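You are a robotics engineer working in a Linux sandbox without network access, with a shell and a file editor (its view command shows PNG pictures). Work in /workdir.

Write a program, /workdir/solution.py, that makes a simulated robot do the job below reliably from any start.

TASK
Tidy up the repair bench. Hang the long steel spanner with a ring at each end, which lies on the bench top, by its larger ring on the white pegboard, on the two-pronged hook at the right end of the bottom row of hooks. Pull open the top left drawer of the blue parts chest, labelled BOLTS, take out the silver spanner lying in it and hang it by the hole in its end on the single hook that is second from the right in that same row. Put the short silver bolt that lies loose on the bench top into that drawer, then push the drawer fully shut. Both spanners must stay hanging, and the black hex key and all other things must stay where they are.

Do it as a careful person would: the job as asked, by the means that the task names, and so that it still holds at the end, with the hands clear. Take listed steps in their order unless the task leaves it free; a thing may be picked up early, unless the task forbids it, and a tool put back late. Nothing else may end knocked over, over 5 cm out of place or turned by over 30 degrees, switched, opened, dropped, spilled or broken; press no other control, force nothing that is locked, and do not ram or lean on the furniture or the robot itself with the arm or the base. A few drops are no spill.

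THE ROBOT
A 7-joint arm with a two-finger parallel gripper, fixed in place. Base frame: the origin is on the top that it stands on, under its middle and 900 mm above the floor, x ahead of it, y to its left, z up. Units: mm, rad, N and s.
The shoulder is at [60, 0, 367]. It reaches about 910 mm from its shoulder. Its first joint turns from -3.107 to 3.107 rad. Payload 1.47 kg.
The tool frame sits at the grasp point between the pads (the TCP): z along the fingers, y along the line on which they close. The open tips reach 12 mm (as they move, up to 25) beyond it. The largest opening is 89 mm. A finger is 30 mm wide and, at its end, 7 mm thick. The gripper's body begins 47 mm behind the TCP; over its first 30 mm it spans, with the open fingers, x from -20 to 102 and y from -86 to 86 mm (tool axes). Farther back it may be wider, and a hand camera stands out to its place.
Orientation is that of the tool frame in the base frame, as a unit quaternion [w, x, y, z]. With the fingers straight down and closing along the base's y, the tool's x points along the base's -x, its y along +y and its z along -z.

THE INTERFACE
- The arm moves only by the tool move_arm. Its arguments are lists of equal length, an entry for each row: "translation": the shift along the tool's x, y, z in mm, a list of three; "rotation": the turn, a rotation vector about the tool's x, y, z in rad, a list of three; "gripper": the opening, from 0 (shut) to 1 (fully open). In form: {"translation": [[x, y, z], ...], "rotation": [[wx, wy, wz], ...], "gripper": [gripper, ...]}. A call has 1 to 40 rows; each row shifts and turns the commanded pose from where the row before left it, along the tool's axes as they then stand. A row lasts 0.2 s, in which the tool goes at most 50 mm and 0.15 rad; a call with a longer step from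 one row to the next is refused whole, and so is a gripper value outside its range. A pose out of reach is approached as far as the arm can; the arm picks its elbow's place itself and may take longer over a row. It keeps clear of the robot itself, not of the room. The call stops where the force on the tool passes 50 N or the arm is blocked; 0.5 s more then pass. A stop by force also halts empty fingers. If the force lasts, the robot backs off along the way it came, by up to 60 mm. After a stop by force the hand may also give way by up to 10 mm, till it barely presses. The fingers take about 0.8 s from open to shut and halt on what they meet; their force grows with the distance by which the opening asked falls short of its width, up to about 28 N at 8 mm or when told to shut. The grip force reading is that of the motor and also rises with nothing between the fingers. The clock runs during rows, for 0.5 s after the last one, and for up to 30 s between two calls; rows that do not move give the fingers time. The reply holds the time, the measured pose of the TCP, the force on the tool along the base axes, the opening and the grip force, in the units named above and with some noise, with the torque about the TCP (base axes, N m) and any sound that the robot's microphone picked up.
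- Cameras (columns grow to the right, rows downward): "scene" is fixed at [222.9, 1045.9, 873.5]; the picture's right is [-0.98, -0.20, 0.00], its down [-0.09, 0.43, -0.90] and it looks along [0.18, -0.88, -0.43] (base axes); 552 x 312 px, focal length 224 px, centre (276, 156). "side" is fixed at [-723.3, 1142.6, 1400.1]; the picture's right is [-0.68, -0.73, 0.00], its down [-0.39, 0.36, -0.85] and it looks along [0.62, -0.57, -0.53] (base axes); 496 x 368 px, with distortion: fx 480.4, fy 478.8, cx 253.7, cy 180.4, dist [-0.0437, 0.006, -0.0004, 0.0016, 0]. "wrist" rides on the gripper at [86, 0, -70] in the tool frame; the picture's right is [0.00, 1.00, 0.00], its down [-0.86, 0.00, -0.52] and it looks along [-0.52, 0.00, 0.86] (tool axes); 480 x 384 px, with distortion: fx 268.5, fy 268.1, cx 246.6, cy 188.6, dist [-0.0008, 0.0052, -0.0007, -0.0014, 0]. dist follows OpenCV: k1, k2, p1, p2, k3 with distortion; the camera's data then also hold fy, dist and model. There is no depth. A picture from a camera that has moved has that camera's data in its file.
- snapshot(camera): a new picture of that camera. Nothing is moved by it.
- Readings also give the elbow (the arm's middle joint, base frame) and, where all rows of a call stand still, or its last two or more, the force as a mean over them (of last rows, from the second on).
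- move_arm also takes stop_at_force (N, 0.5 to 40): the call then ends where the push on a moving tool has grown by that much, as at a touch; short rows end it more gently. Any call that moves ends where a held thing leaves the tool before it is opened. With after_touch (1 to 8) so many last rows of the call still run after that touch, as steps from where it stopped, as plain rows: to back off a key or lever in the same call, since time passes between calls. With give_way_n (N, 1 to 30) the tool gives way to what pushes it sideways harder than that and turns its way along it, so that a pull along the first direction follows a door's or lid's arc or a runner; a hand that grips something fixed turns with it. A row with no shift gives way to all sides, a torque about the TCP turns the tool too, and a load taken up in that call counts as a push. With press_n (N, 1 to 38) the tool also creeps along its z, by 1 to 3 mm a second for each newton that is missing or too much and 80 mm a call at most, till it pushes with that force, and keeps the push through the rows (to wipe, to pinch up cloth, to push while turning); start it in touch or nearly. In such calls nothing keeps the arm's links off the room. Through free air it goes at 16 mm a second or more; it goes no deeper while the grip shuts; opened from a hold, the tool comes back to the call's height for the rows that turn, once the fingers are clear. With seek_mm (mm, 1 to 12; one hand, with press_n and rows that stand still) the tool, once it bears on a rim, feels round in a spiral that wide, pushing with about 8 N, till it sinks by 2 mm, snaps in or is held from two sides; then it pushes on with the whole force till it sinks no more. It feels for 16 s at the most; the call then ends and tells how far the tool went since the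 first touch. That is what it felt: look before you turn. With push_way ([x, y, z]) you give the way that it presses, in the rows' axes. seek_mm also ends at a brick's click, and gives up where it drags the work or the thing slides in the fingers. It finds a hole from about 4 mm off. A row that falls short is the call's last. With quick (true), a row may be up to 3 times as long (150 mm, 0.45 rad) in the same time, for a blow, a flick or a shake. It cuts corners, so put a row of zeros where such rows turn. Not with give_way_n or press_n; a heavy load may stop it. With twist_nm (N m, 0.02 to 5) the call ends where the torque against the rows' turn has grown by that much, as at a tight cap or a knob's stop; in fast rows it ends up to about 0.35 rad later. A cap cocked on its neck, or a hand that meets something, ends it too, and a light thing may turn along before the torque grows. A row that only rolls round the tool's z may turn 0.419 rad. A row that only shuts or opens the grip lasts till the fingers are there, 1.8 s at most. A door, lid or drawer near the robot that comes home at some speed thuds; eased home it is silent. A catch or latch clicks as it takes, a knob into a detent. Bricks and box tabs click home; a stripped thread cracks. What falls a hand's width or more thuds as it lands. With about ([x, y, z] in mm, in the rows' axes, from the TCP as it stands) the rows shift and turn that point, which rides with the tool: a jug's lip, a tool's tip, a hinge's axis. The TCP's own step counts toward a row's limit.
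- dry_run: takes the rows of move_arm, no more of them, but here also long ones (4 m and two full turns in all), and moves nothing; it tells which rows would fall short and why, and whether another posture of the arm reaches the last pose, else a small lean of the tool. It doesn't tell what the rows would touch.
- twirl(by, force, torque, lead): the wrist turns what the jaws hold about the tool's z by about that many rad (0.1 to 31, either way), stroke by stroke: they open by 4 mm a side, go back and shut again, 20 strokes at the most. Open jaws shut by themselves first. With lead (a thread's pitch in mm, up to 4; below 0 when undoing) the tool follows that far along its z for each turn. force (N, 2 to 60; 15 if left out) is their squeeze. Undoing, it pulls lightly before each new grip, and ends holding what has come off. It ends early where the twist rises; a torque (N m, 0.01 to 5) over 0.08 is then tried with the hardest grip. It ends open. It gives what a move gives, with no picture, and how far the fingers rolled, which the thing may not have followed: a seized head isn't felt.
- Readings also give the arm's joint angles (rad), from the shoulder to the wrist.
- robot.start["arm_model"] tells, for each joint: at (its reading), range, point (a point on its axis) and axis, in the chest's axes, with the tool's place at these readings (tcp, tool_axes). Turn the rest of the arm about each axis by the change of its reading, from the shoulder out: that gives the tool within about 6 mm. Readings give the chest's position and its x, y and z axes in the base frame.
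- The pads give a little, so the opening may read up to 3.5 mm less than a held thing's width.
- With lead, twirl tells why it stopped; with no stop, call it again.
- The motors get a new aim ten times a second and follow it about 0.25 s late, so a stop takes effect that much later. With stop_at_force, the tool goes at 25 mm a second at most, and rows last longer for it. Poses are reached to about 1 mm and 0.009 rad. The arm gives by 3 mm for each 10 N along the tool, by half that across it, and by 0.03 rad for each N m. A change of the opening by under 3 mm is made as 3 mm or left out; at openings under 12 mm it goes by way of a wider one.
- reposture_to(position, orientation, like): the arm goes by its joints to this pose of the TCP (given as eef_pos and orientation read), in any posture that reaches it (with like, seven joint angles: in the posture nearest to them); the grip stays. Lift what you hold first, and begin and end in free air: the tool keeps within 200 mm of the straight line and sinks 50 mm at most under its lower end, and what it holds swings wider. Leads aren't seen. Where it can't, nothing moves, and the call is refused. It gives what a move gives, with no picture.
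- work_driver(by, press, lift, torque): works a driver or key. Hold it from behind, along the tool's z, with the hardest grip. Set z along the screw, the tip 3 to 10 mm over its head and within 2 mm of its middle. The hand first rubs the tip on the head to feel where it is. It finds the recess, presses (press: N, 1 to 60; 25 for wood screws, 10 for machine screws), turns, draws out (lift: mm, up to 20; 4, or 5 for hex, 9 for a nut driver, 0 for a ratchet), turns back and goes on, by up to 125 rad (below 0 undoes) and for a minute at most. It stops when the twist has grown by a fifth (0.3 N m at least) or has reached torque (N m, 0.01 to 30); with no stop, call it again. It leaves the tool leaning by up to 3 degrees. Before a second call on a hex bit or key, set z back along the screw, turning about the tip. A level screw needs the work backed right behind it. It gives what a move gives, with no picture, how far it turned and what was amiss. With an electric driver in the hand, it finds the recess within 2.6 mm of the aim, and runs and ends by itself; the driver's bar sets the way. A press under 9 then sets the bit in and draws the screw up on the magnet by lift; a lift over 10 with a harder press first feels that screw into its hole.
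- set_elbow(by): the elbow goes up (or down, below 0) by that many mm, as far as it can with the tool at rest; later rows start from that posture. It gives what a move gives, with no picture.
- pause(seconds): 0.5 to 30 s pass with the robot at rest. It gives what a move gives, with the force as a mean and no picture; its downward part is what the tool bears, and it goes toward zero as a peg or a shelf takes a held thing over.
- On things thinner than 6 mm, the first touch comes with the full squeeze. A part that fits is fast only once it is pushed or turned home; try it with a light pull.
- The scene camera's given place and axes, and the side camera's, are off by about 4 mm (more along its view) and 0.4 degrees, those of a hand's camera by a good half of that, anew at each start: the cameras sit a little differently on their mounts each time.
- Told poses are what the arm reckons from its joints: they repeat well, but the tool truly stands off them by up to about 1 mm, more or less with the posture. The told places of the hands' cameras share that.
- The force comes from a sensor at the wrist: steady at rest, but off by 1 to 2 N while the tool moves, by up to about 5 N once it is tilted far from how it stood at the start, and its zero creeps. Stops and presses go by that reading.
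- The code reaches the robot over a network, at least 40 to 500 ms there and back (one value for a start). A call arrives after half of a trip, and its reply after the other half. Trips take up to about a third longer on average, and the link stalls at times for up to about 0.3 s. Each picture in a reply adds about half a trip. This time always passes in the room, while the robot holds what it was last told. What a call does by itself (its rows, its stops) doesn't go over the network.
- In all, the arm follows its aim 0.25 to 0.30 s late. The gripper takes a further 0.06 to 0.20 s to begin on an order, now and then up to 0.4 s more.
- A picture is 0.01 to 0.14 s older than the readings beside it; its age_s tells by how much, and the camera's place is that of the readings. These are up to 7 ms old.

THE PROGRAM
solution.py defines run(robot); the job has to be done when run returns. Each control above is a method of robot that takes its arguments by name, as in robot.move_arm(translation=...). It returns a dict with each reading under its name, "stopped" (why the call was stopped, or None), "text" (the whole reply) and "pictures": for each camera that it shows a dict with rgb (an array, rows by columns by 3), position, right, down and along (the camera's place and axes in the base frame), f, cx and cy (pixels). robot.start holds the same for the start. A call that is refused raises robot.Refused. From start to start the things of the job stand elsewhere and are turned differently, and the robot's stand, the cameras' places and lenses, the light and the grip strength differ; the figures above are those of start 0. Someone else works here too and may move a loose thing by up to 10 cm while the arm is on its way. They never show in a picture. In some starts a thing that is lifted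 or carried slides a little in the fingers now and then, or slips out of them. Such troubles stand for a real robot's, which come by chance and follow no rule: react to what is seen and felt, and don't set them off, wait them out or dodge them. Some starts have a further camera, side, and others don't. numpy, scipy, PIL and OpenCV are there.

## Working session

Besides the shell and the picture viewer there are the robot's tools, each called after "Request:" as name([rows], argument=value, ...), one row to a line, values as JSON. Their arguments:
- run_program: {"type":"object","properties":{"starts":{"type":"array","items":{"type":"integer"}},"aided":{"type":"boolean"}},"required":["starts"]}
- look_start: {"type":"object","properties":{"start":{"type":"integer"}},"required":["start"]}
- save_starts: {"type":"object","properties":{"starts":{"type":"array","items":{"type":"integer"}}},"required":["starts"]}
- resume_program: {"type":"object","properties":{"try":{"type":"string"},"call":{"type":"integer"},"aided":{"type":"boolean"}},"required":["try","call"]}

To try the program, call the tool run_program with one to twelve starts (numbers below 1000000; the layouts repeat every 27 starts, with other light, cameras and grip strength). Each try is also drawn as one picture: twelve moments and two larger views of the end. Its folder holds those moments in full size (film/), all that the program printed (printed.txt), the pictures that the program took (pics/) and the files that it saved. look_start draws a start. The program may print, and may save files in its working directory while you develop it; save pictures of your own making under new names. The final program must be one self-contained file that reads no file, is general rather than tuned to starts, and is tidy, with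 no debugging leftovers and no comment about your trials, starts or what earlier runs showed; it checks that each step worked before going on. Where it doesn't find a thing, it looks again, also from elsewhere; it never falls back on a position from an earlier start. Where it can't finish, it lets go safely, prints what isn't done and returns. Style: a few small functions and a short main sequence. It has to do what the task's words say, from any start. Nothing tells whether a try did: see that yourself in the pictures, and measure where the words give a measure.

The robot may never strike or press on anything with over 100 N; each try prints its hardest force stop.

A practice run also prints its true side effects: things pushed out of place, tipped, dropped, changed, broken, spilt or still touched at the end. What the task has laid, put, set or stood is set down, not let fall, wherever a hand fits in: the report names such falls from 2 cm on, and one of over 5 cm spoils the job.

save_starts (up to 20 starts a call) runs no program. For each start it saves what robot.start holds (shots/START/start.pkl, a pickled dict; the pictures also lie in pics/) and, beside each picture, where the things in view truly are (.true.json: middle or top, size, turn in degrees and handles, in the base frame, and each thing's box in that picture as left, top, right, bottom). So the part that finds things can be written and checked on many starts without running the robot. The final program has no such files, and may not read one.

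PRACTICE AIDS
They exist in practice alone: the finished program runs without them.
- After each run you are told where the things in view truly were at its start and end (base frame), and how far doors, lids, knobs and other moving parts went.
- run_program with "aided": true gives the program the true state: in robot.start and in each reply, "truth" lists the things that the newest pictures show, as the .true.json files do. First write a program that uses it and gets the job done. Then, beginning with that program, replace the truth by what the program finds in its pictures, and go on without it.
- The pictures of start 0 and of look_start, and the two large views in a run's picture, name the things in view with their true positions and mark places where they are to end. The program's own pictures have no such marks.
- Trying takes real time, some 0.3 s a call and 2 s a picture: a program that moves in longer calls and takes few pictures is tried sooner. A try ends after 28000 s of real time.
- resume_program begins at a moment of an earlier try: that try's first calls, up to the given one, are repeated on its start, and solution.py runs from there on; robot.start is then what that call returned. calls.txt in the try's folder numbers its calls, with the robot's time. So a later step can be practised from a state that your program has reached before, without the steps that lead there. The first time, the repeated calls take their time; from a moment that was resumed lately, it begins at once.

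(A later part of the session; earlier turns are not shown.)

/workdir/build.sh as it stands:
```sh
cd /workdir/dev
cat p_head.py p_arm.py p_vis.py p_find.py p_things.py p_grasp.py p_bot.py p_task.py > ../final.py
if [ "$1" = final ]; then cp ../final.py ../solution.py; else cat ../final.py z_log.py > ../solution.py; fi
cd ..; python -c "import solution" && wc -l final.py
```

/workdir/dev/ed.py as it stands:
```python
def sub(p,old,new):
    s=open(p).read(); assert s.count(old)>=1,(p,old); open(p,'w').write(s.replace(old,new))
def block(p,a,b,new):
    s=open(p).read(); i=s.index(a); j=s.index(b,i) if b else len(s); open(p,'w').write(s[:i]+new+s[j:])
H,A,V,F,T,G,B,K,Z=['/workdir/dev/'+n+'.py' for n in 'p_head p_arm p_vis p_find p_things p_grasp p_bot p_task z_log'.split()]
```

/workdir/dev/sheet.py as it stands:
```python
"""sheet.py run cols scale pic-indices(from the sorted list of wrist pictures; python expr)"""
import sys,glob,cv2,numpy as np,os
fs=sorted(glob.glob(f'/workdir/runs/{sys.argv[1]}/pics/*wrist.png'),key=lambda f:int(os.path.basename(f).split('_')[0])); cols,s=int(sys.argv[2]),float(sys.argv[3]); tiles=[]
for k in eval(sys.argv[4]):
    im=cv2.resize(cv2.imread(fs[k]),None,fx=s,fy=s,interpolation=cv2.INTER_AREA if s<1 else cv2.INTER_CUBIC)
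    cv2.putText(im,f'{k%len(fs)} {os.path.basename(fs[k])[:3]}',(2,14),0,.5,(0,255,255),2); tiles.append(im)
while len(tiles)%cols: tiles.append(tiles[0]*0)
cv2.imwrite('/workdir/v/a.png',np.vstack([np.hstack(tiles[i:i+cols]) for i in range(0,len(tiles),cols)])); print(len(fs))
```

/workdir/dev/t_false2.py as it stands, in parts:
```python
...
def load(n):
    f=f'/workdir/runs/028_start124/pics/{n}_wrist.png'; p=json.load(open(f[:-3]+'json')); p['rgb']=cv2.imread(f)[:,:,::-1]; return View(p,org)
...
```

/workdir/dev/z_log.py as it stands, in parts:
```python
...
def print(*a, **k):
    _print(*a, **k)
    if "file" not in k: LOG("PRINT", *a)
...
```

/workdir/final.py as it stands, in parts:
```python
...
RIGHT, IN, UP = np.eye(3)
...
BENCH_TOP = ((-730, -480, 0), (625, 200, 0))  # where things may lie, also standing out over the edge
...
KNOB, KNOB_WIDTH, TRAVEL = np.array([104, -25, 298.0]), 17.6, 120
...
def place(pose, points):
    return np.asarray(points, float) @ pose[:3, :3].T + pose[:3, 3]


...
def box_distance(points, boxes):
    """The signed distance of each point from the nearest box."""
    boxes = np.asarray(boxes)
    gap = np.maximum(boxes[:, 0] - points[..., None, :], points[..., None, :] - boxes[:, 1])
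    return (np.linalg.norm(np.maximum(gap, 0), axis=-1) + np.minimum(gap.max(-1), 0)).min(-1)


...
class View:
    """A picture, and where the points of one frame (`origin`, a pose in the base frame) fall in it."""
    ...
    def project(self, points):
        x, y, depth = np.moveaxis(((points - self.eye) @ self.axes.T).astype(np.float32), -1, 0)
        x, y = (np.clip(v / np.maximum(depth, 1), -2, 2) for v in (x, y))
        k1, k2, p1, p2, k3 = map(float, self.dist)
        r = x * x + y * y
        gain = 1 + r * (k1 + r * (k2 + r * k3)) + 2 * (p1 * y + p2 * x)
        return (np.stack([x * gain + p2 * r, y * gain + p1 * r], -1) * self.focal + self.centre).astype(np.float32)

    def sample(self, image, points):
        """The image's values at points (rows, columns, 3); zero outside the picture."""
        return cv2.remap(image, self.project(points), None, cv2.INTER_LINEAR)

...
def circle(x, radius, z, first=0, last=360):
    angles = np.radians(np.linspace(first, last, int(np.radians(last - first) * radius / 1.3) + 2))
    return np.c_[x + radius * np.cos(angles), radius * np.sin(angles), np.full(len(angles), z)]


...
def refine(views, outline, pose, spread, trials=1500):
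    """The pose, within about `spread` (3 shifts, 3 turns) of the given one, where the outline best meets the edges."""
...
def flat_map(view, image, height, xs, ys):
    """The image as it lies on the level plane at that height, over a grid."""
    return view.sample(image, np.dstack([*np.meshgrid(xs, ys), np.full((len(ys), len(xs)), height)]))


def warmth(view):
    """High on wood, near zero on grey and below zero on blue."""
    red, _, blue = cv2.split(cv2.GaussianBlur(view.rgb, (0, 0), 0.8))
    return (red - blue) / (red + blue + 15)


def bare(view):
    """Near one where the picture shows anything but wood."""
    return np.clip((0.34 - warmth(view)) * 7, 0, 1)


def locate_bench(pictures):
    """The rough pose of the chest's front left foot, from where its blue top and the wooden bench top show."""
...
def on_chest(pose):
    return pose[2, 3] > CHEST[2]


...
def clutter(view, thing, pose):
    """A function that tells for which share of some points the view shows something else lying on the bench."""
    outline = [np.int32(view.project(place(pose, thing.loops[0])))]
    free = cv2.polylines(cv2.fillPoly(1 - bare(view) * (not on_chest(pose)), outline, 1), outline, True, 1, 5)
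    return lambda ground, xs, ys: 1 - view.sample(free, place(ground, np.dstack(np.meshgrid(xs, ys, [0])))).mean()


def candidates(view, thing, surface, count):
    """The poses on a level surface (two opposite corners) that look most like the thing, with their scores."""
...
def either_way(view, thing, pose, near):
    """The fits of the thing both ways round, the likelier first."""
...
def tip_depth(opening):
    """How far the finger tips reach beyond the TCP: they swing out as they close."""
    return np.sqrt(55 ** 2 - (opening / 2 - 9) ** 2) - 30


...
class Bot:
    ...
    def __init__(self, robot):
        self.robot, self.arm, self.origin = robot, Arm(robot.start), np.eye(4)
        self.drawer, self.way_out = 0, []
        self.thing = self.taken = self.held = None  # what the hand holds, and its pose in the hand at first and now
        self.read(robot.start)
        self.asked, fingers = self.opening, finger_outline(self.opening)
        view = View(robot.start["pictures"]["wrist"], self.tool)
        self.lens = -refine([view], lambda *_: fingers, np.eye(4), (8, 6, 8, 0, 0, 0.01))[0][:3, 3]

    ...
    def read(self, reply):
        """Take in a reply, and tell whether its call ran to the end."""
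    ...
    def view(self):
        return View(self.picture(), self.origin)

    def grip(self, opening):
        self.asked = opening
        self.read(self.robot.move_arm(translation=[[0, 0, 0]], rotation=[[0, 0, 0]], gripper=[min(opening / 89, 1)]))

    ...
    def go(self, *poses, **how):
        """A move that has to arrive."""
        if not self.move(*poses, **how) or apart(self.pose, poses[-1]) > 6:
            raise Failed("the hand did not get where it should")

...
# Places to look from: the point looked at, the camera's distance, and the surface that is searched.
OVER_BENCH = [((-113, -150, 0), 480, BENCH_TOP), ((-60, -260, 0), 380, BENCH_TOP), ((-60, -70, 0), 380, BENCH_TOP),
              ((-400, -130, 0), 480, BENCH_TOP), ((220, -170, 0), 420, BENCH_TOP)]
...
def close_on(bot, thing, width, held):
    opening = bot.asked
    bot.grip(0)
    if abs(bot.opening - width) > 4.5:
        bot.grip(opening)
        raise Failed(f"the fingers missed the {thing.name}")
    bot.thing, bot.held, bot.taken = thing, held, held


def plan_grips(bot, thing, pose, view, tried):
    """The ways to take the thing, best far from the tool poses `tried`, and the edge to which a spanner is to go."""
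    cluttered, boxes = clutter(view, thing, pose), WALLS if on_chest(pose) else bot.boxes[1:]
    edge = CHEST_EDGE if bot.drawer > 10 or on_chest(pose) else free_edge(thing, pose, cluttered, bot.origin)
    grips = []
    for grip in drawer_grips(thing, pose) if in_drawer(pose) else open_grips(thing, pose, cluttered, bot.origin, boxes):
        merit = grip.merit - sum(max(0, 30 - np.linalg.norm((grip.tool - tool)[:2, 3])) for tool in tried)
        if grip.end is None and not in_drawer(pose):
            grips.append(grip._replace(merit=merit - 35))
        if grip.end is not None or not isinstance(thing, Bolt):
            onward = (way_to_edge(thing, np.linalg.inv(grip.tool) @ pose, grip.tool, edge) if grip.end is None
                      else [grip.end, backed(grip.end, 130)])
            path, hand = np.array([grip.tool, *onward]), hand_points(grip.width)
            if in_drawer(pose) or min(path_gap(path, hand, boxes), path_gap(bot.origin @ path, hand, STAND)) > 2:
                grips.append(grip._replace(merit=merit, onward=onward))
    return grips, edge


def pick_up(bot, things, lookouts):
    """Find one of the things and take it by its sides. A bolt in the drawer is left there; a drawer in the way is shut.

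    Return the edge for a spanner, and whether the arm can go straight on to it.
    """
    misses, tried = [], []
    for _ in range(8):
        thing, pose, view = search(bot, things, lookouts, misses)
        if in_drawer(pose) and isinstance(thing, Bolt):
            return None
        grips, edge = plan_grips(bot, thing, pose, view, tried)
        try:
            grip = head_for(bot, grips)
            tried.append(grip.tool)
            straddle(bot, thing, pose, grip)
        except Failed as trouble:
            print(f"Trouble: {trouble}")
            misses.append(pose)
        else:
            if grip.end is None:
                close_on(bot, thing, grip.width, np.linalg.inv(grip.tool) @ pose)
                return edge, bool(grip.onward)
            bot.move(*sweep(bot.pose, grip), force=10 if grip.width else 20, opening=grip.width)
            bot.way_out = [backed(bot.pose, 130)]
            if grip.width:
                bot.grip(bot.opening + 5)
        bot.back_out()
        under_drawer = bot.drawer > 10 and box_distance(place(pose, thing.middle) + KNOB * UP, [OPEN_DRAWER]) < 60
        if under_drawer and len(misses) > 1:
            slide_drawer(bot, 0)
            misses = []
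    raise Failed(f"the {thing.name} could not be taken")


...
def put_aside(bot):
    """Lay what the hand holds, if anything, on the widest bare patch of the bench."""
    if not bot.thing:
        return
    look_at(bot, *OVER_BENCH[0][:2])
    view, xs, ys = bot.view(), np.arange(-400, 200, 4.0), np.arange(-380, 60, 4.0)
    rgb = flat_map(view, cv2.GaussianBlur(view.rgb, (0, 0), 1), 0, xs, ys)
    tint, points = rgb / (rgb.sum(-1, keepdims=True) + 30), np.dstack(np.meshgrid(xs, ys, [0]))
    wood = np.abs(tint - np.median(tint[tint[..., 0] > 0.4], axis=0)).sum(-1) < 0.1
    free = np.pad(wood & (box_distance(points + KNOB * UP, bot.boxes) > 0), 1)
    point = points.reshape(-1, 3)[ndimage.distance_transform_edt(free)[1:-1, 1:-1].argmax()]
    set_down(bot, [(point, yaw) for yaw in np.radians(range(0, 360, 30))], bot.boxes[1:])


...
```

View /workdir/v/a.png

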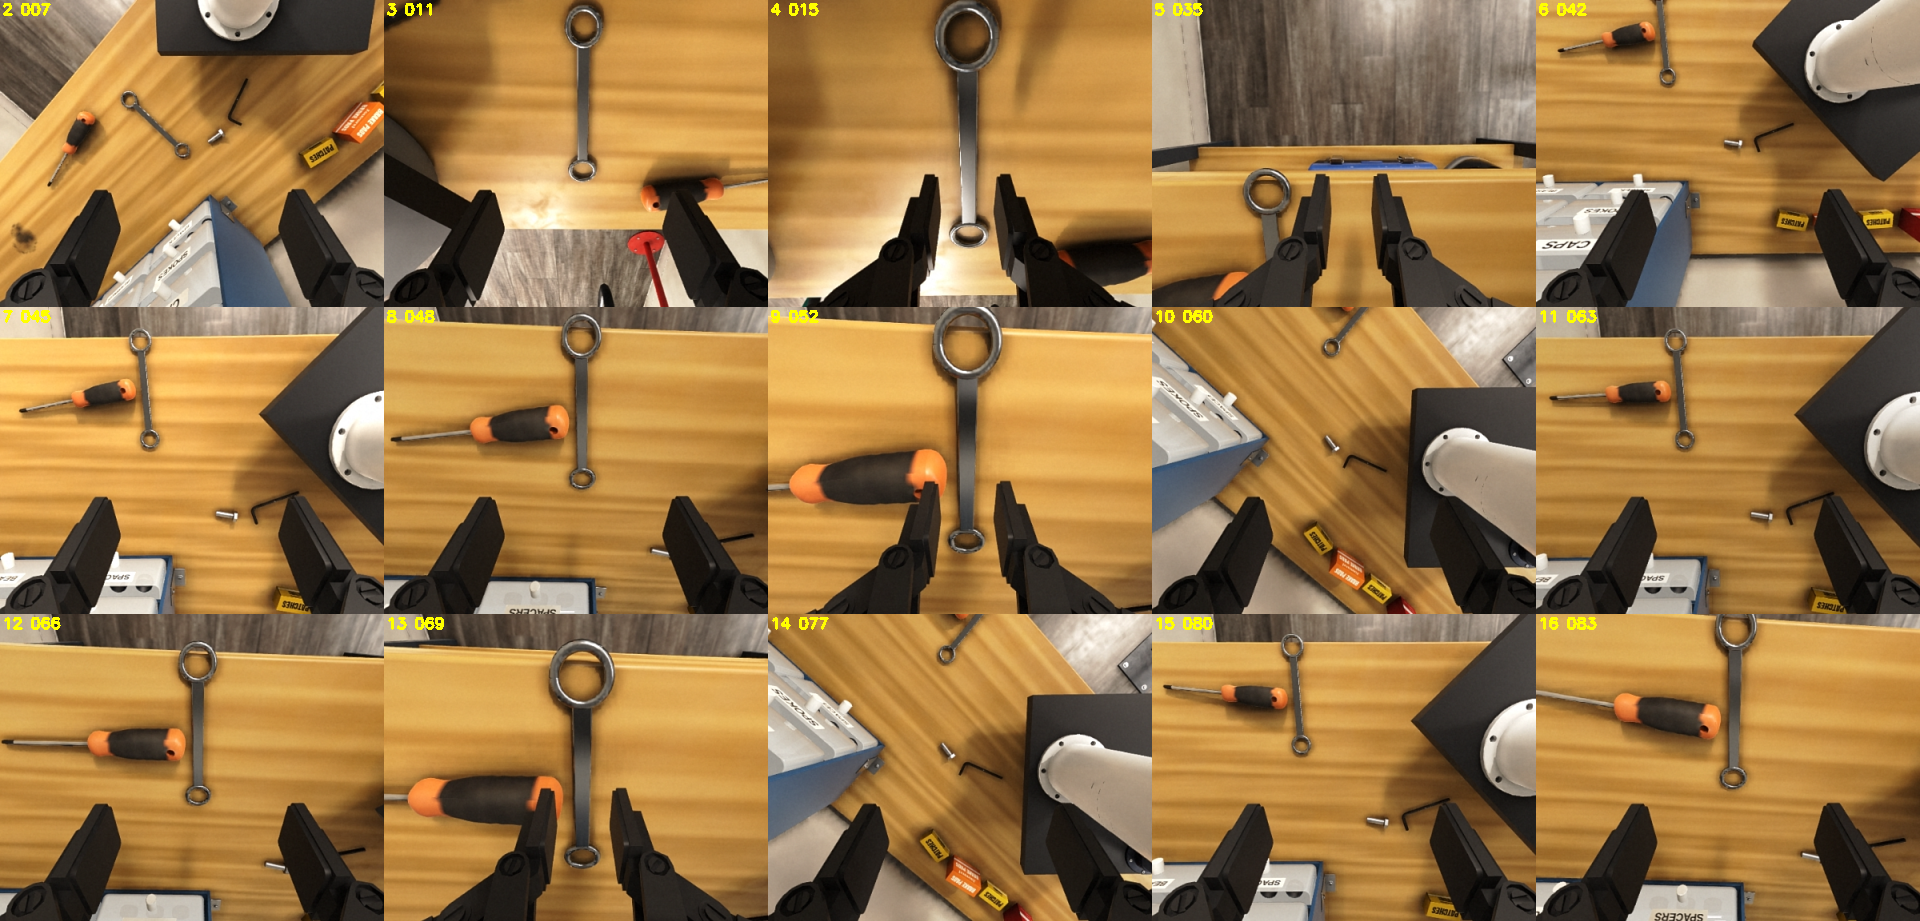

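```bash
cd /workdir && python dev/sheet.py 039_start154 6 0.65 '[4,5,6,7,8,9,10,11,12,13,14,15,16,17,18,19,20,21]' && cp v/a.png v/b.png && cat > dev/t_or.py <<'E'
import sys,glob,json,cv2,numpy as np,os
sys.path.insert(0,'/workdir')
import final as S
def pic(f):
    d=json.load(open(f[:-4]+'.json')); d['rgb']=cv2.imread(f)[...,::-1]; return d
def odd(view):
    red,green,blue=cv2.split(cv2.GaussianBlur(view.rgb,(0,0),0.8))
    hue=(red-green)/(np.abs(red-blue)+15)
    return np.clip((hue-np.median(hue[S.bare(view)<0.5])-0.1)*12,0,1),hue
rows=[]
for f in sys.argv[1:]:
    d=pic(f); v=S.View(d,np.eye(4)); o,h=odd(v); g=lambda x: cv2.cvtColor(np.uint8(np.clip(x,0,1)*255),cv2.COLOR_GRAY2BGR)
    rows.append(np.vstack([d['rgb'][...,::-1],g(S.bare(v)),g(np.maximum(o,S.bare(v)))]))
cv2.imwrite('/workdir/v/a.png',cv2.resize(np.hstack(rows),None,fx=.65,fy=.65,interpolation=cv2.INTER_AREA))
E
python dev/t_or.py runs/039_start152/pics/045_wrist.png runs/037_start130/pics/007_wrist.png runs/037_start131/pics/008_wrist.png runs/038_start139/pics/159_wrist.png runs/037_start134/pics/214_wrist.png runs/038_start146/pics/208_wrist.png
```

```text
90
```

View /workdir/v/b.png

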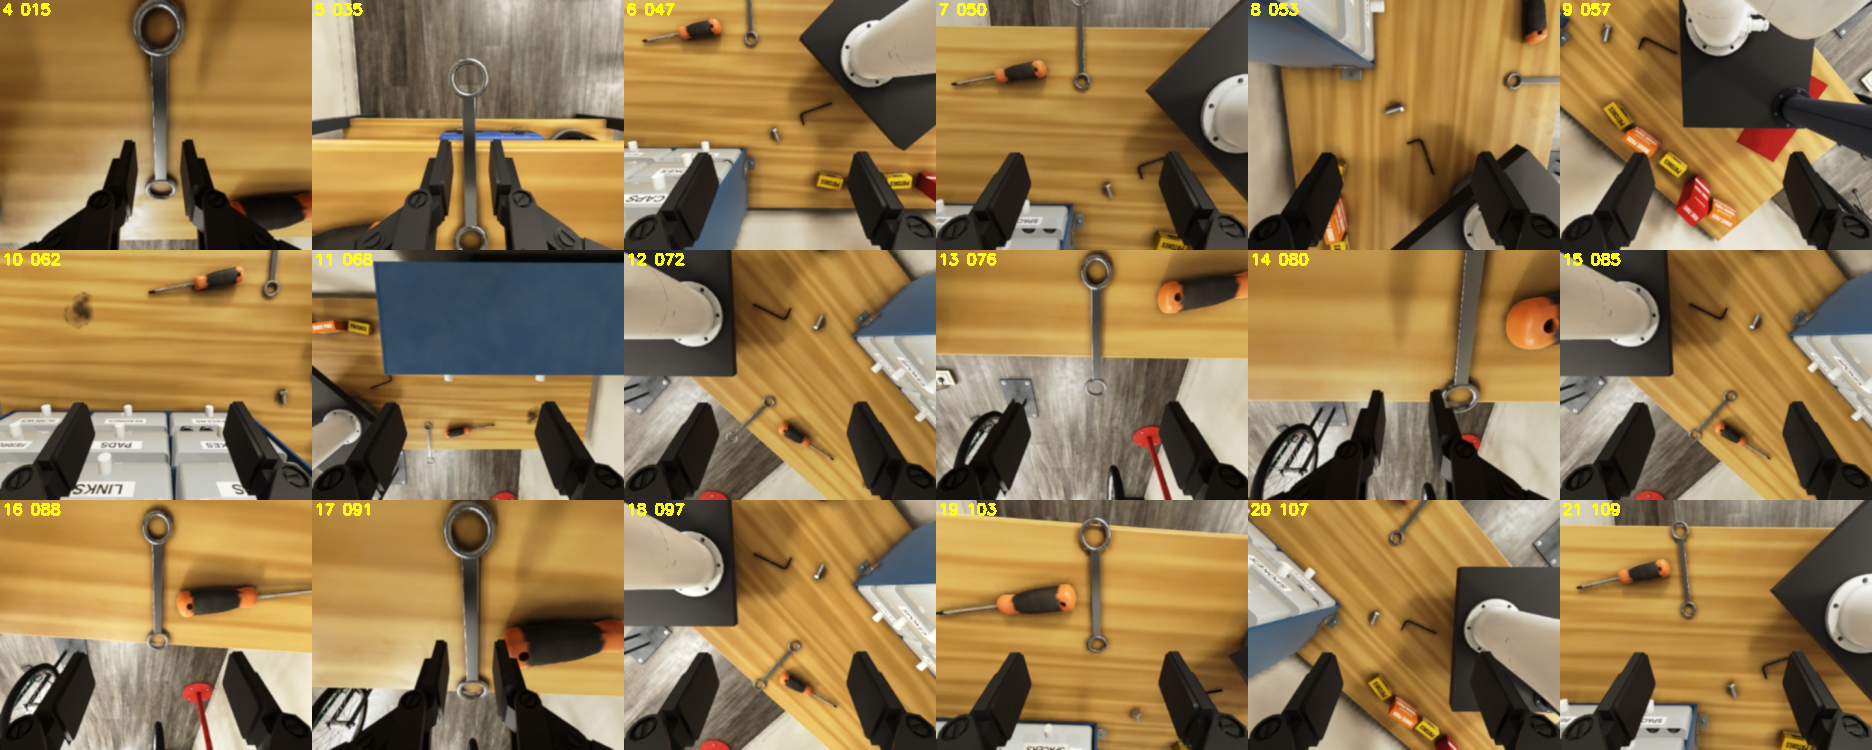

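View /workdir/v/a.png

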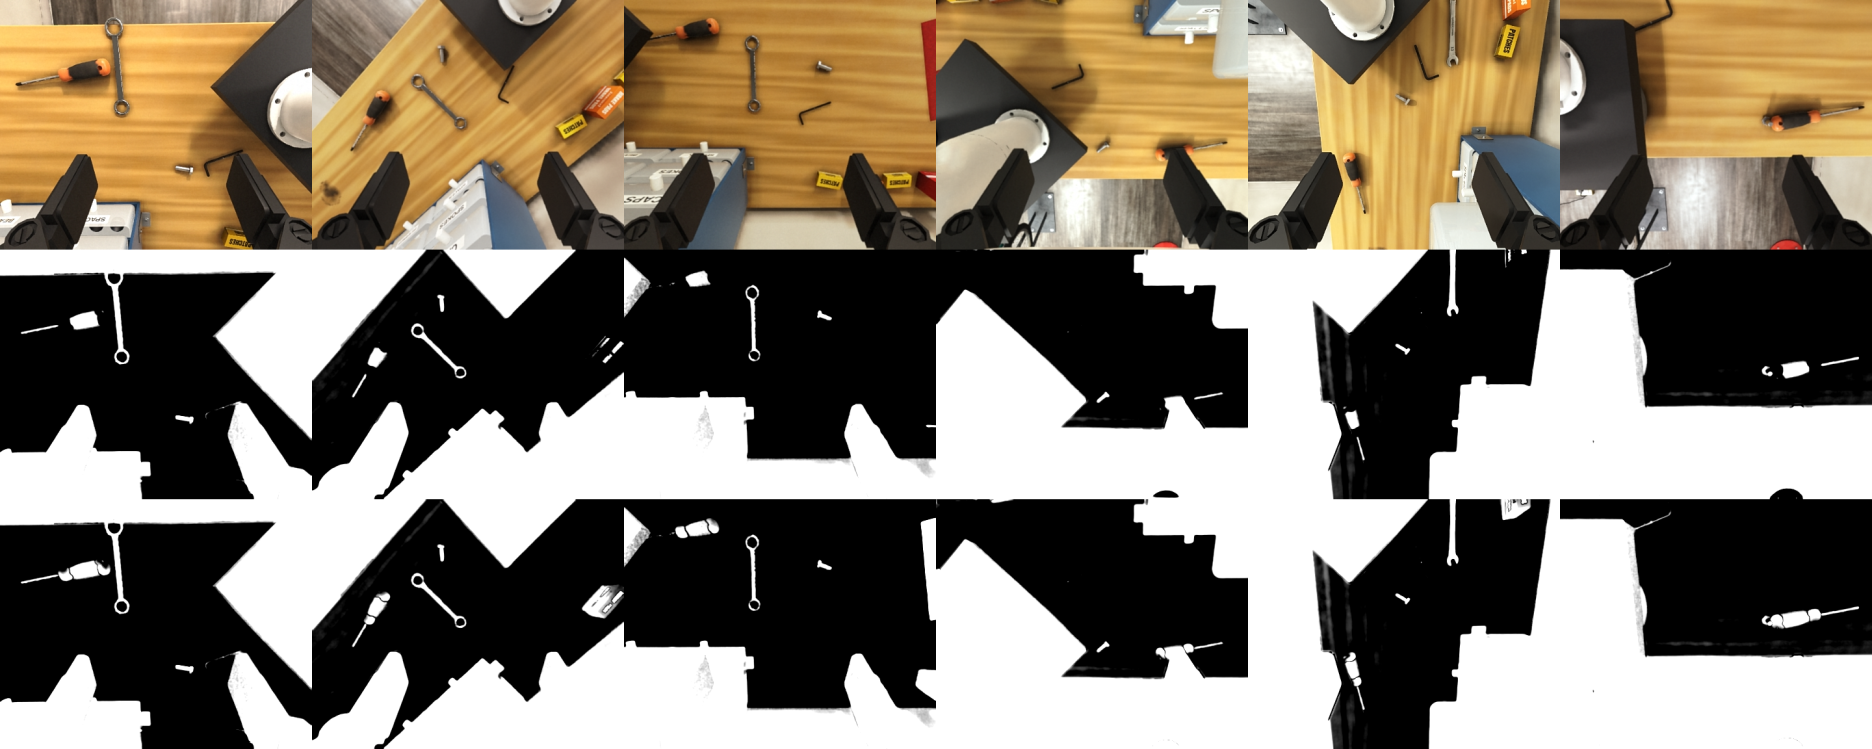

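```bash
cd /workdir && python - <<'E'
exec(open('/workdir/dev/ed.py').read())
import glob
def where(s): 
    r=[p for p in glob.glob('/workdir/dev/p_*.py') if s in open(p).read()]; assert len(r)==1,(s,r); return r[0]
def rep(a,b): sub(where(a),a,b)
rep('''    """Near one where the picture shows anything but wood."""
    return np.clip((0.34 - warmth(view)) * 7, 0, 1)
''','''    """Near one where the picture shows bare metal, or anything else that is greyer than wood."""
    return np.clip((0.34 - warmth(view)) * 7, 0, 1)


def wooden(view):
    """One where the picture shows the bench's wood, and zero on whatever is greyer, redder or much darker."""
    red, green, blue = cv2.split(cv2.GaussianBlur(view.rgb, (0, 0), 0.8))
    grey, hue = bare(view), (red - green) / (np.abs(red - blue) + 15)
    usual = grey < grey.min() + 0.5
    redder, darker = (hue - np.median(hue[usual]) - 0.1) * 12, (0.4 - red / (np.median(red[usual]) + 1)) * 10
    return 1 - np.maximum.reduce([grey, redder, darker]).clip(0, 1)
''')
rep('''cv2.fillPoly(1 - bare(view) * (not on_chest(pose)), outline, 1)''','''cv2.fillPoly(np.maximum(wooden(view), on_chest(pose)), outline, 1)''')
rep('''    view, xs, ys = bot.view(), np.arange(-400, 200, 4.0), np.arange(-380, 60, 4.0)
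    rgb = flat_map(view, cv2.GaussianBlur(view.rgb, (0, 0), 1), 0, xs, ys)
    tint, points = rgb / (rgb.sum(-1, keepdims=True) + 30), np.dstack(np.meshgrid(xs, ys, [0]))
    wood = np.abs(tint - np.median(tint[tint[..., 0] > 0.4], axis=0)).sum(-1) < 0.1
    free = np.pad(wood & (box_distance(points + KNOB * UP, bot.boxes) > 0), 1)
''','''    view, points = bot.view(), np.dstack(np.meshgrid(np.arange(-400, 200, 4.0), np.arange(-380, 60, 4.0), [0]))
    free = np.pad((view.sample(wooden(view), points) > 0.5) & (box_distance(points + KNOB * UP, bot.boxes) > 0), 1)
''')
rep('((-60, -260, 0), 380, BENCH_TOP)','((-50, -320, 0), 400, BENCH_TOP)')
rep('''        self.drawer, self.way_out = 0, []
''','''        self.drawer, self.way_out = 0, []
        self.tried = []  # the tool poses of the grips that came to nothing since a thing was last taken
''')
rep('''    bot.thing, bot.held, bot.taken = thing, held, held
''','''    bot.thing, bot.held, bot.taken, bot.tried = thing, held, held, []
''')
rep('''def plan_grips(bot, thing, pose, view, tried):
    """The ways to take the thing, best far from the tool poses `tried`, and the edge to which a spanner is to go."""''',
'''def plan_grips(bot, thing, pose, view):
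    """The ways to take the thing, best far from those already tried, and the edge to which a spanner is to go."""''')
rep('for tool in tried)','for tool in bot.tried)')
rep('    misses, tried = [], []\n','    misses = []\n')
rep('plan_grips(bot, thing, pose, view, tried)','plan_grips(bot, thing, pose, view)')
rep('            tried.append(grip.tool)','            bot.tried.append(grip.tool)')
E
sh build.sh && awk 'length>120' final.py; diff dev/bak039/final.py final.py | grep -c '^>'; grep -n "plan_grips\|bare\b" dev/sim.py dev/cover.py dev/covb.py | head
cat > dev/t_or2.py <<'E'
import sys,glob,json,cv2,numpy as np,os,importlib.util,pickle,types
sys.path.insert(0,'/workdir')
import final as S
sp=importlib.util.spec_from_file_location('old','/workdir/dev/bak039/final.py'); O=importlib.util.module_from_spec(sp); sp.loader.exec_module(O)
def pic(f):
    d=json.load(open(f[:-4]+'.json')); d['rgb']=cv2.imread(f)[...,::-1]; return d
def origin(run):
    P=[pic(f) for f in glob.glob(f'/workdir/runs/{run}/pics/000_*.png')]
    o,_=S.refine([S.View(p,np.eye(4)) for p in P],S.chest_outline,S.locate_bench(P),(150,45,0,0,0,.13),8000)
    f=sorted(glob.glob(f'/workdir/runs/{run}/pics/*wrist.png'),key=lambda f:int(os.path.basename(f).split('_')[0]))[1]
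    return S.refine([S.View(p,np.eye(4)) for p in P+[pic(f)]],S.chest_outline,o,(25,25,0,0,0,.07),3000)[0]
tiles=[]
for run,n in [a.split(':') for a in sys.argv[1:]]:
    o=origin(run); d=pic(f'/workdir/runs/{run}/pics/{n}_wrist.png'); v=S.View(d,o); im=d['rgb'][...,::-1].copy()
    rough,_=S.candidates(v,S.RING_SPANNER,S.BENCH_TOP,1)[0]; pose=S.either_way(v,S.RING_SPANNER,rough,7)[0][0]
    for M,col,extra in ((O,(0,0,255),([],)),(S,(0,255,0),())):
        bot=types.SimpleNamespace(boxes=S.ROOM,drawer=0,origin=o,tried=[])
        grips,edge=M.plan_grips(bot,M.RING_SPANNER,pose,v,*extra); grips=sorted(grips,key=lambda g:-g.merit); g=grips[0]
        print(run,n,M.__name__,'edge',edge.point[0],edge.height,[(round(g.merit),round(-(np.linalg.inv(pose)@g.tool)[0,3]),g.opening) for g in grips[:4]])
        for s in (1,-1):
            c=S.place(g.tool,[(x,s*y,S.tip_depth(g.opening)) for x,y in ((-15,g.opening/2),(15,g.opening/2),(15,g.opening/2+7),(-15,g.opening/2+7))])
            cv2.polylines(im,[np.int32(v.project(c))],True,col,1)
    pts=np.dstack(np.meshgrid(np.arange(-400,200,4.),np.arange(-380,60,4.),[0]))
    free=np.pad((v.sample(S.wooden(v),pts)>.5)&(S.box_distance(pts+S.KNOB*S.UP,S.ROOM)>0),1)
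    p=pts.reshape(-1,3)[S.ndimage.distance_transform_edt(free)[1:-1,1:-1].argmax()]; cv2.circle(im,tuple(np.int32(v.project(p)).tolist()),5,(255,0,0),2)
    tiles.append(np.vstack([im,cv2.cvtColor(np.uint8(S.wooden(v)*255),cv2.COLOR_GRAY2BGR)]))
cv2.imwrite('/workdir/v/a.png',cv2.resize(np.hstack(tiles),None,fx=.8,fy=.8,interpolation=cv2.INTER_AREA))
E
python dev/t_or2.py 039_start152:045 039_start154:085 037_start130:007 038_start141:020 039_start155:$(ls runs/039_start155/pics | grep wrist.png | sort -n | sed -n 3p | cut -c1-3)
```

```text
1421 final.py
22
039_start152 045 old edge -30 35 [(14, 80, 32), (14, 80, 32), (12, 66, 32), (12, 66, 32)]
039_start152 045 final edge -30 35 [(10, 52, 32), (10, 52, 32), (9, 38, 32), (9, 38, 32)]
039_start154 085 old edge -30 35 [(14, 80, 32), (14, 80, 32), (12, 66, 32), (12, 66, 32)]
039_start154 085 final edge -30 35 [(14, 80, 32), (14, 80, 32), (12, 94, 32), (12, 94, 32)]
037_start130 007 old edge -30 35 [(14, 80, 32), (14, 80, 32), (12, 66, 32), (12, 66, 32)]
037_start130 007 final edge -30 35 [(14, 80, 32), (14, 80, 32), (12, 66, 32), (12, 66, 32)]
038_start141 020 old edge -30 35 [(14, 80, 32), (14, 80, 32), (12, 66, 32), (12, 66, 32)]
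038_start141 020 final edge -30 35 [(14, 80, 32), (14, 80, 32), (12, 66, 32), (12, 66, 32)]
039_start155 008 old edge -30 35 [(14, 80, 32), (14, 80, 32), (12, 66, 32), (12, 66, 32)]
039_start155 008 final edge -30 35 [(14, 80, 32), (14, 80, 32), (12, 66, 32), (12, 66, 32)]
```

View /workdir/v/a.png

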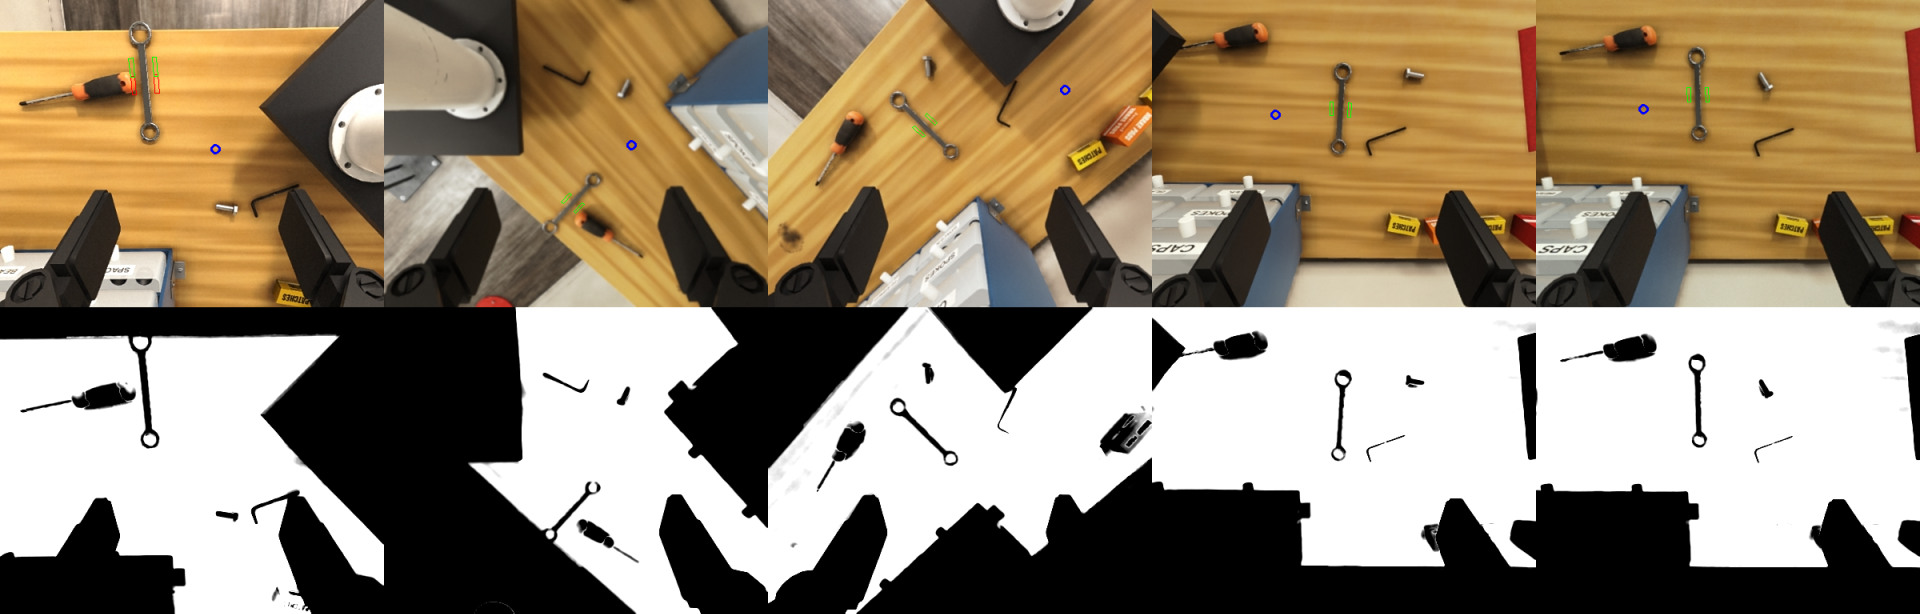

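```bash
cd /workdir && grep -n -A6 "^def clutter" final.py && python - <<'E'
exec(open('/workdir/dev/ed.py').read())
import glob
def where(s): 
    r=[p for p in glob.glob('/workdir/dev/p_*.py') if s in open(p).read()]; assert len(r)==1,(s,r); return r[0]
def rep(a,b): sub(where(a),a,b)
rep('''    return lambda ground, xs, ys: 1 - view.sample(free, place(ground, np.dstack(np.meshgrid(xs, ys, [0])))).mean()
''','''
    def share(ground, xs, ys):
        points = place(ground, np.dstack(np.meshgrid(xs, ys, [0])))
        return 1 - np.minimum(view.sample(free, points), view.sample(free, points + 16 * UP)).mean()

    return share
''')
rep('''    """A function that tells for which share of some points the view shows something else lying on the bench."""''',
    '''    """A function that tells at or just over which share of a grid's points the view shows some other thing."""''')
rep('''(hue - np.median(hue[usual]) - 0.1) * 12''','''(hue - np.median(hue[usual]) - 0.08) * 20''')
E
sh build.sh; cat > dev/t_or3.py <<'E'
import sys
exec(open('/workdir/dev/t_or2.py').read().split('tiles=[]')[0])
for run in sorted(glob.glob('/workdir/runs/03[789]*'))[int(sys.argv[1])::2]:
    run=os.path.basename(run); o=origin(run); out=[]
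    fs=sorted(glob.glob(f'/workdir/runs/{run}/pics/*wrist.png'),key=lambda f:int(os.path.basename(f).split('_')[0]))[:70]
    high=[f for f in fs[2:] if (lambda v: 430<v.eye[2]<490 and v.axes[2,2]<-.8 and v.eye[0]<60)(S.View(pic(f),o))]
    for name,f in (('RING_SPANNER',high[0]),('BOLT',high[-1])):
        v=S.View(pic(f),o); T=getattr(S,name)
        fits=[S.either_way(v,T,r,7)[0] for r,l in S.candidates(v,T,S.BENCH_TOP,3) if l>.8]
        fits=[p for p,s in fits if s>.45]
        if not fits: continue
        for M,extra in ((O,([],)),(S,())):
            bot=types.SimpleNamespace(boxes=S.ROOM+[S.OPEN_DRAWER]*(name=='BOLT'),drawer=120*(name=='BOLT'),origin=o,tried=[])
            grips,edge=M.plan_grips(bot,getattr(M,name),fits[0],v,*extra)
            g=max(grips,key=lambda g:g.merit) if grips else None
            out.append(f"{name[0]} {edge.point[0]} m{g.merit:.0f} at{-(np.linalg.inv(fits[0])@g.tool)[0,3]:.0f} o{g.opening}" if g else 'none')
    print(run[4:],*out,sep=' | ',flush=True)
E
export OMP_NUM_THREADS=1 OPENBLAS_NUM_THREADS=1
(timeout 400 python dev/t_or3.py 0 > /tmp/o0.txt 2>&1 & timeout 400 python dev/t_or3.py 1 > /tmp/o1.txt 2>&1; wait); sort /tmp/o0.txt /tmp/o1.txt | cut -c1-150
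python dev/t_or2.py 039_start152:045 039_start152:063 039_start154:085 039_start154:097 039_start154:109 | grep final
```

```text
548:def clutter(view, thing, pose):
549-    """A function that tells for which share of some points the view shows something else lying on the bench."""
550-    outline = [np.int32(view.project(place(pose, thing.loops[0])))]
551-    free = cv2.polylines(cv2.fillPoly(np.maximum(wooden(view), on_chest(pose)), outline, 1), outline, True, 1, 5)
552-    return lambda ground, xs, ys: 1 - view.sample(free, place(ground, np.dstack(np.meshgrid(xs, ys, [0])))).mean()
553-
554-
1426 final.py
start128 | R -30 m14 at80 o32 | R -30 m14 at80 o32 | B 0 m-21 at24 o29 | B 0 m-23 at24 o29
start129 | R -30 m14 at80 o32 | R -30 m14 at80 o32 | B 0 m-21 at24 o29 | B 0 m-26 at24 o29
start130 | R -30 m14 at80 o32 | R -30 m14 at80 o32 | B 0 m-21 at24 o29 | B 0 m-21 at24 o29
start131 | R -30 m14 at80 o32 | R -30 m14 at80 o32 | B 0 m-21 at24 o29 | B 0 m-21 at24 o29
start132 | R -30 m14 at80 o32 | R -30 m14 at80 o32 | B 0 m-21 at24 o29 | B 0 m-22 at24 o29
start133 | R -30 m14 at80 o32 | R -30 m14 at80 o32 | B 0 m-21 at24 o29 | B 0 m-31 at15 o57
start134 | R 15 m14 at80 o32 | R 0 m14 at80 o32 | B 0 m-21 at24 o29 | B 0 m-21 at24 o29
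start135 | R -30 m14 at80 o32 | R -30 m14 at80 o32 | B 0 m-21 at24 o29 | B 0 m-21 at24 o29
start136 | R -30 m14 at80 o32 | R -30 m14 at80 o32 | B 0 m-21 at24 o29 | B 0 m-21 at24 o29
start137 | R -30 m14 at80 o32 | R -30 m14 at80 o32 | B 0 m-21 at24 o29 | B 0 m-21 at24 o29
start138 | R -30 m14 at80 o32 | R -30 m14 at80 o32 | B 0 m-21 at24 o29 | B 0 m-21 at24 o29
start139 | R -30 m14 at80 o32 | R -30 m14 at80 o32 | B 0 m-54 at15 o57 | B 0 m-57 at15 o57
start140 | R -30 m14 at80 o32 | R -30 m14 at80 o32 | B 0 m-21 at24 o29 | B 0 m-21 at24 o29
start141 | R -30 m14 at80 o32 | R -30 m14 at80 o32 | B 0 m-21 at24 o29 | B 0 m-21 at24 o29
start142 | R -30 m14 at80 o32 | R -30 m14 at80 o32 | B 0 m-21 at24 o29 | B 0 m-31 at15 o57
start143 | R -30 m14 at80 o32 | R -30 m14 at80 o32 | B 0 m-21 at24 o29 | B 0 m-21 at24 o29
start144 | R -30 m14 at80 o32 | R -30 m14 at80 o32 | B 0 m-21 at24 o29 | B 0 m-21 at24 o29
start145 | R -30 m14 at80 o32 | R -30 m14 at80 o32 | B 0 m-21 at24 o29 | B 0 m-21 at24 o29
start146 | R -30 m14 at80 o32 | R -30 m14 at80 o32 | none | none
start147 | R -30 m14 at80 o32 | R -30 m14 at80 o32 | B 0 m-21 at24 o29 | B 0 m-22 at24 o29
start148 | R -30 m14 at80 o32 | R -30 m14 at80 o32 | B 0 m-21 at24 o29 | B 0 m-24 at24 o29
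start149 | R -30 m14 at80 o32 | R -30 m14 at80 o32 | B 0 m-21 at24 o29 | B 0 m-21 at24 o29
start150 | R -30 m14 at80 o32 | R 0 m14 at80 o32 | B 0 m-26 at22 o29 | B 0 m-27 at22 o29
start151 | R -30 m14 at80 o32 | R -30 m14 at80 o32 | B 0 m-21 at24 o29 | B 0 m-21 at24 o29
start152 | R -30 m14 at80 o32 | R -30 m14 at80 o32 | B 0 m-21 at24 o29 | B 0 m-21 at24 o29
start153 | R -30 m14 at80 o32 | R -30 m14 at80 o32 | B 0 m-21 at24 o29 | B 0 m-22 at24 o29
start154 | R -30 m14 at80 o32 | R -30 m14 at80 o32 | B 0 m-21 at24 o29 | B 0 m-21 at24 o29
start155 | R -30 m14 at80 o32 | R -30 m14 at80 o32 | B 0 m-21 at24 o29 | B 0 m-24 at24 o29
start156 | R -30 m14 at80 o32 | R -30 m14 at80 o32 | B 0 m-30 at24 o29 | B 0 m-37 at24 o29
039_start152 045 final edge -30 35 [(9, 52, 32), (9, 52, 32), (9, 38, 32), (9, 38, 32)]
039_start152 063 final edge -30 35 [(9, 38, 32), (9, 38, 32), (9, 122, 32), (9, 122, 32)]
039_start154 085 final edge -30 35 [(10, 108, 32), (10, 108, 32), (10, 80, 22), (10, 80, 22)]
039_start154 097 final edge -30 35 [(11, 80, 22), (11, 80, 22), (10, 108, 32), (10, 108, 32)]
039_start154 109 final edge -30 35 [(12, 80, 22), (12, 80, 22), (11, 94, 32), (11, 94, 32)]
```

View /workdir/v/a.png

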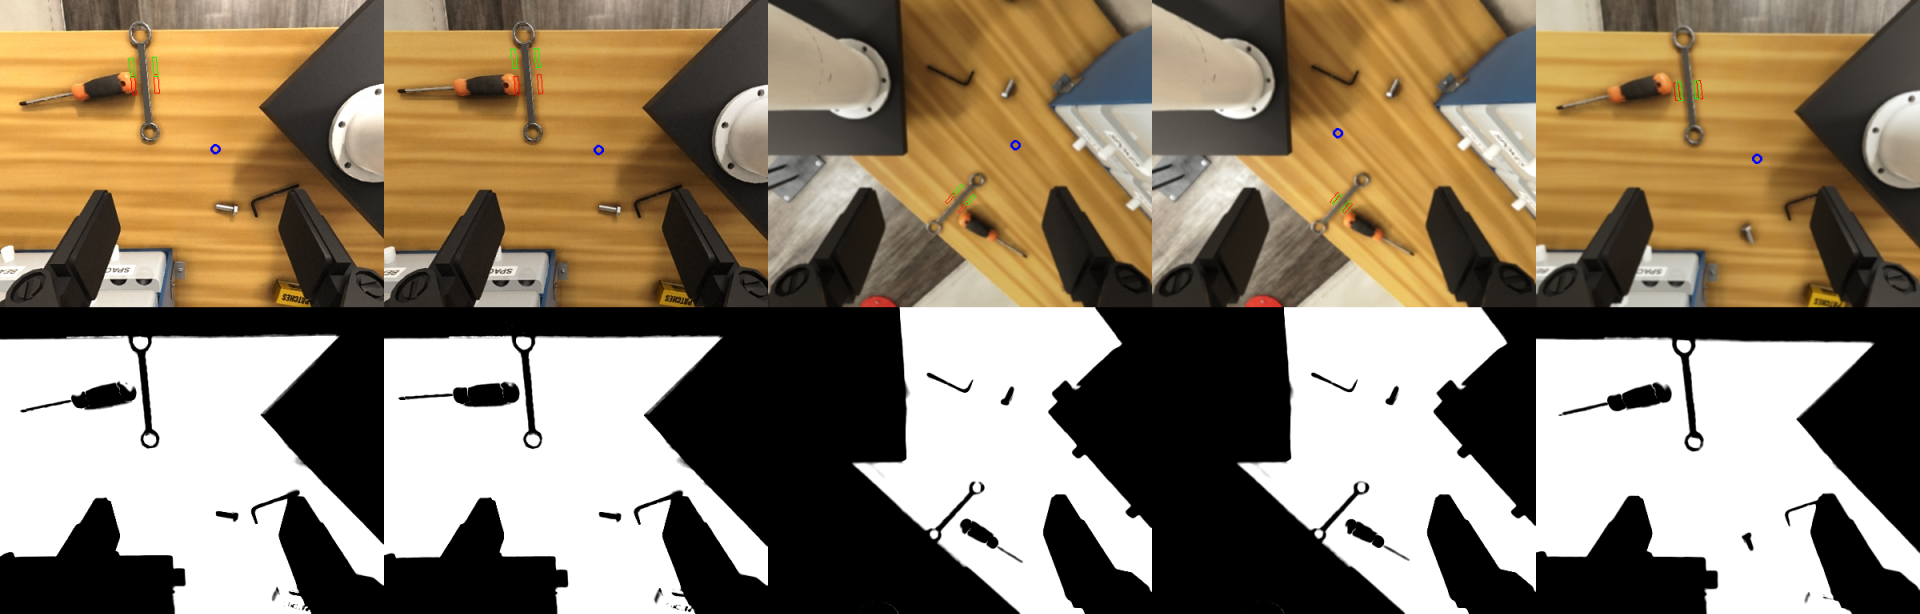

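```bash
cd /workdir && cat > dev/t_or4.py <<'E'
import sys
exec(open('/workdir/dev/t_or2.py').read().split('tiles=[]')[0])
# bolt's true start place (base frame) from the run reports
B={'037_start133':(673,-40),'038_start142':(347,389),'037_start129':(222,-93),'039_start156':(222,-93),'039_start148':(460,389),'039_start155':(592,0),'037_start128':(592,0),'038_start139':(149,-173)}
cols=[]
for run,b in B.items():
    fs=sorted(glob.glob(f'/workdir/runs/{run}/pics/*wrist.png'),key=lambda f:int(os.path.basename(f).split('_')[0]))
    J=[json.load(open(f[:-4]+'.json')) for f in fs]
    k=max(i for i,p in enumerate(J) if p['position'][2]>650 and abs(p['along'][2])<0.6)+1
    v=S.View(pic(fs[k]),np.eye(4)); x,y=np.int32(v.project(np.array([*b,9.])))
    red,green,blue=cv2.split(cv2.GaussianBlur(v.rgb,(0,0),.8)); grey=S.bare(v); hue=(red-green)/(np.abs(red-blue)+15); u=grey<.5
    g=lambda m: cv2.cvtColor(np.uint8(np.clip(m,0,1)*255),cv2.COLOR_GRAY2BGR)
    ims=[np.uint8(v.rgb[...,::-1]),g(grey),g((hue-np.median(hue[u])-.08)*20),g((.4-red/np.median(red[u]))*10),g(1-S.wooden(v))]
    cols.append(np.vstack([cv2.resize(i[y-24:y+24,x-24:x+24],None,fx=4,fy=4,interpolation=cv2.INTER_NEAREST) for i in ims]))
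cv2.imwrite('/workdir/v/a.png',np.hstack(cols))
E
python dev/t_or4.py
```

```text
(no output)
```

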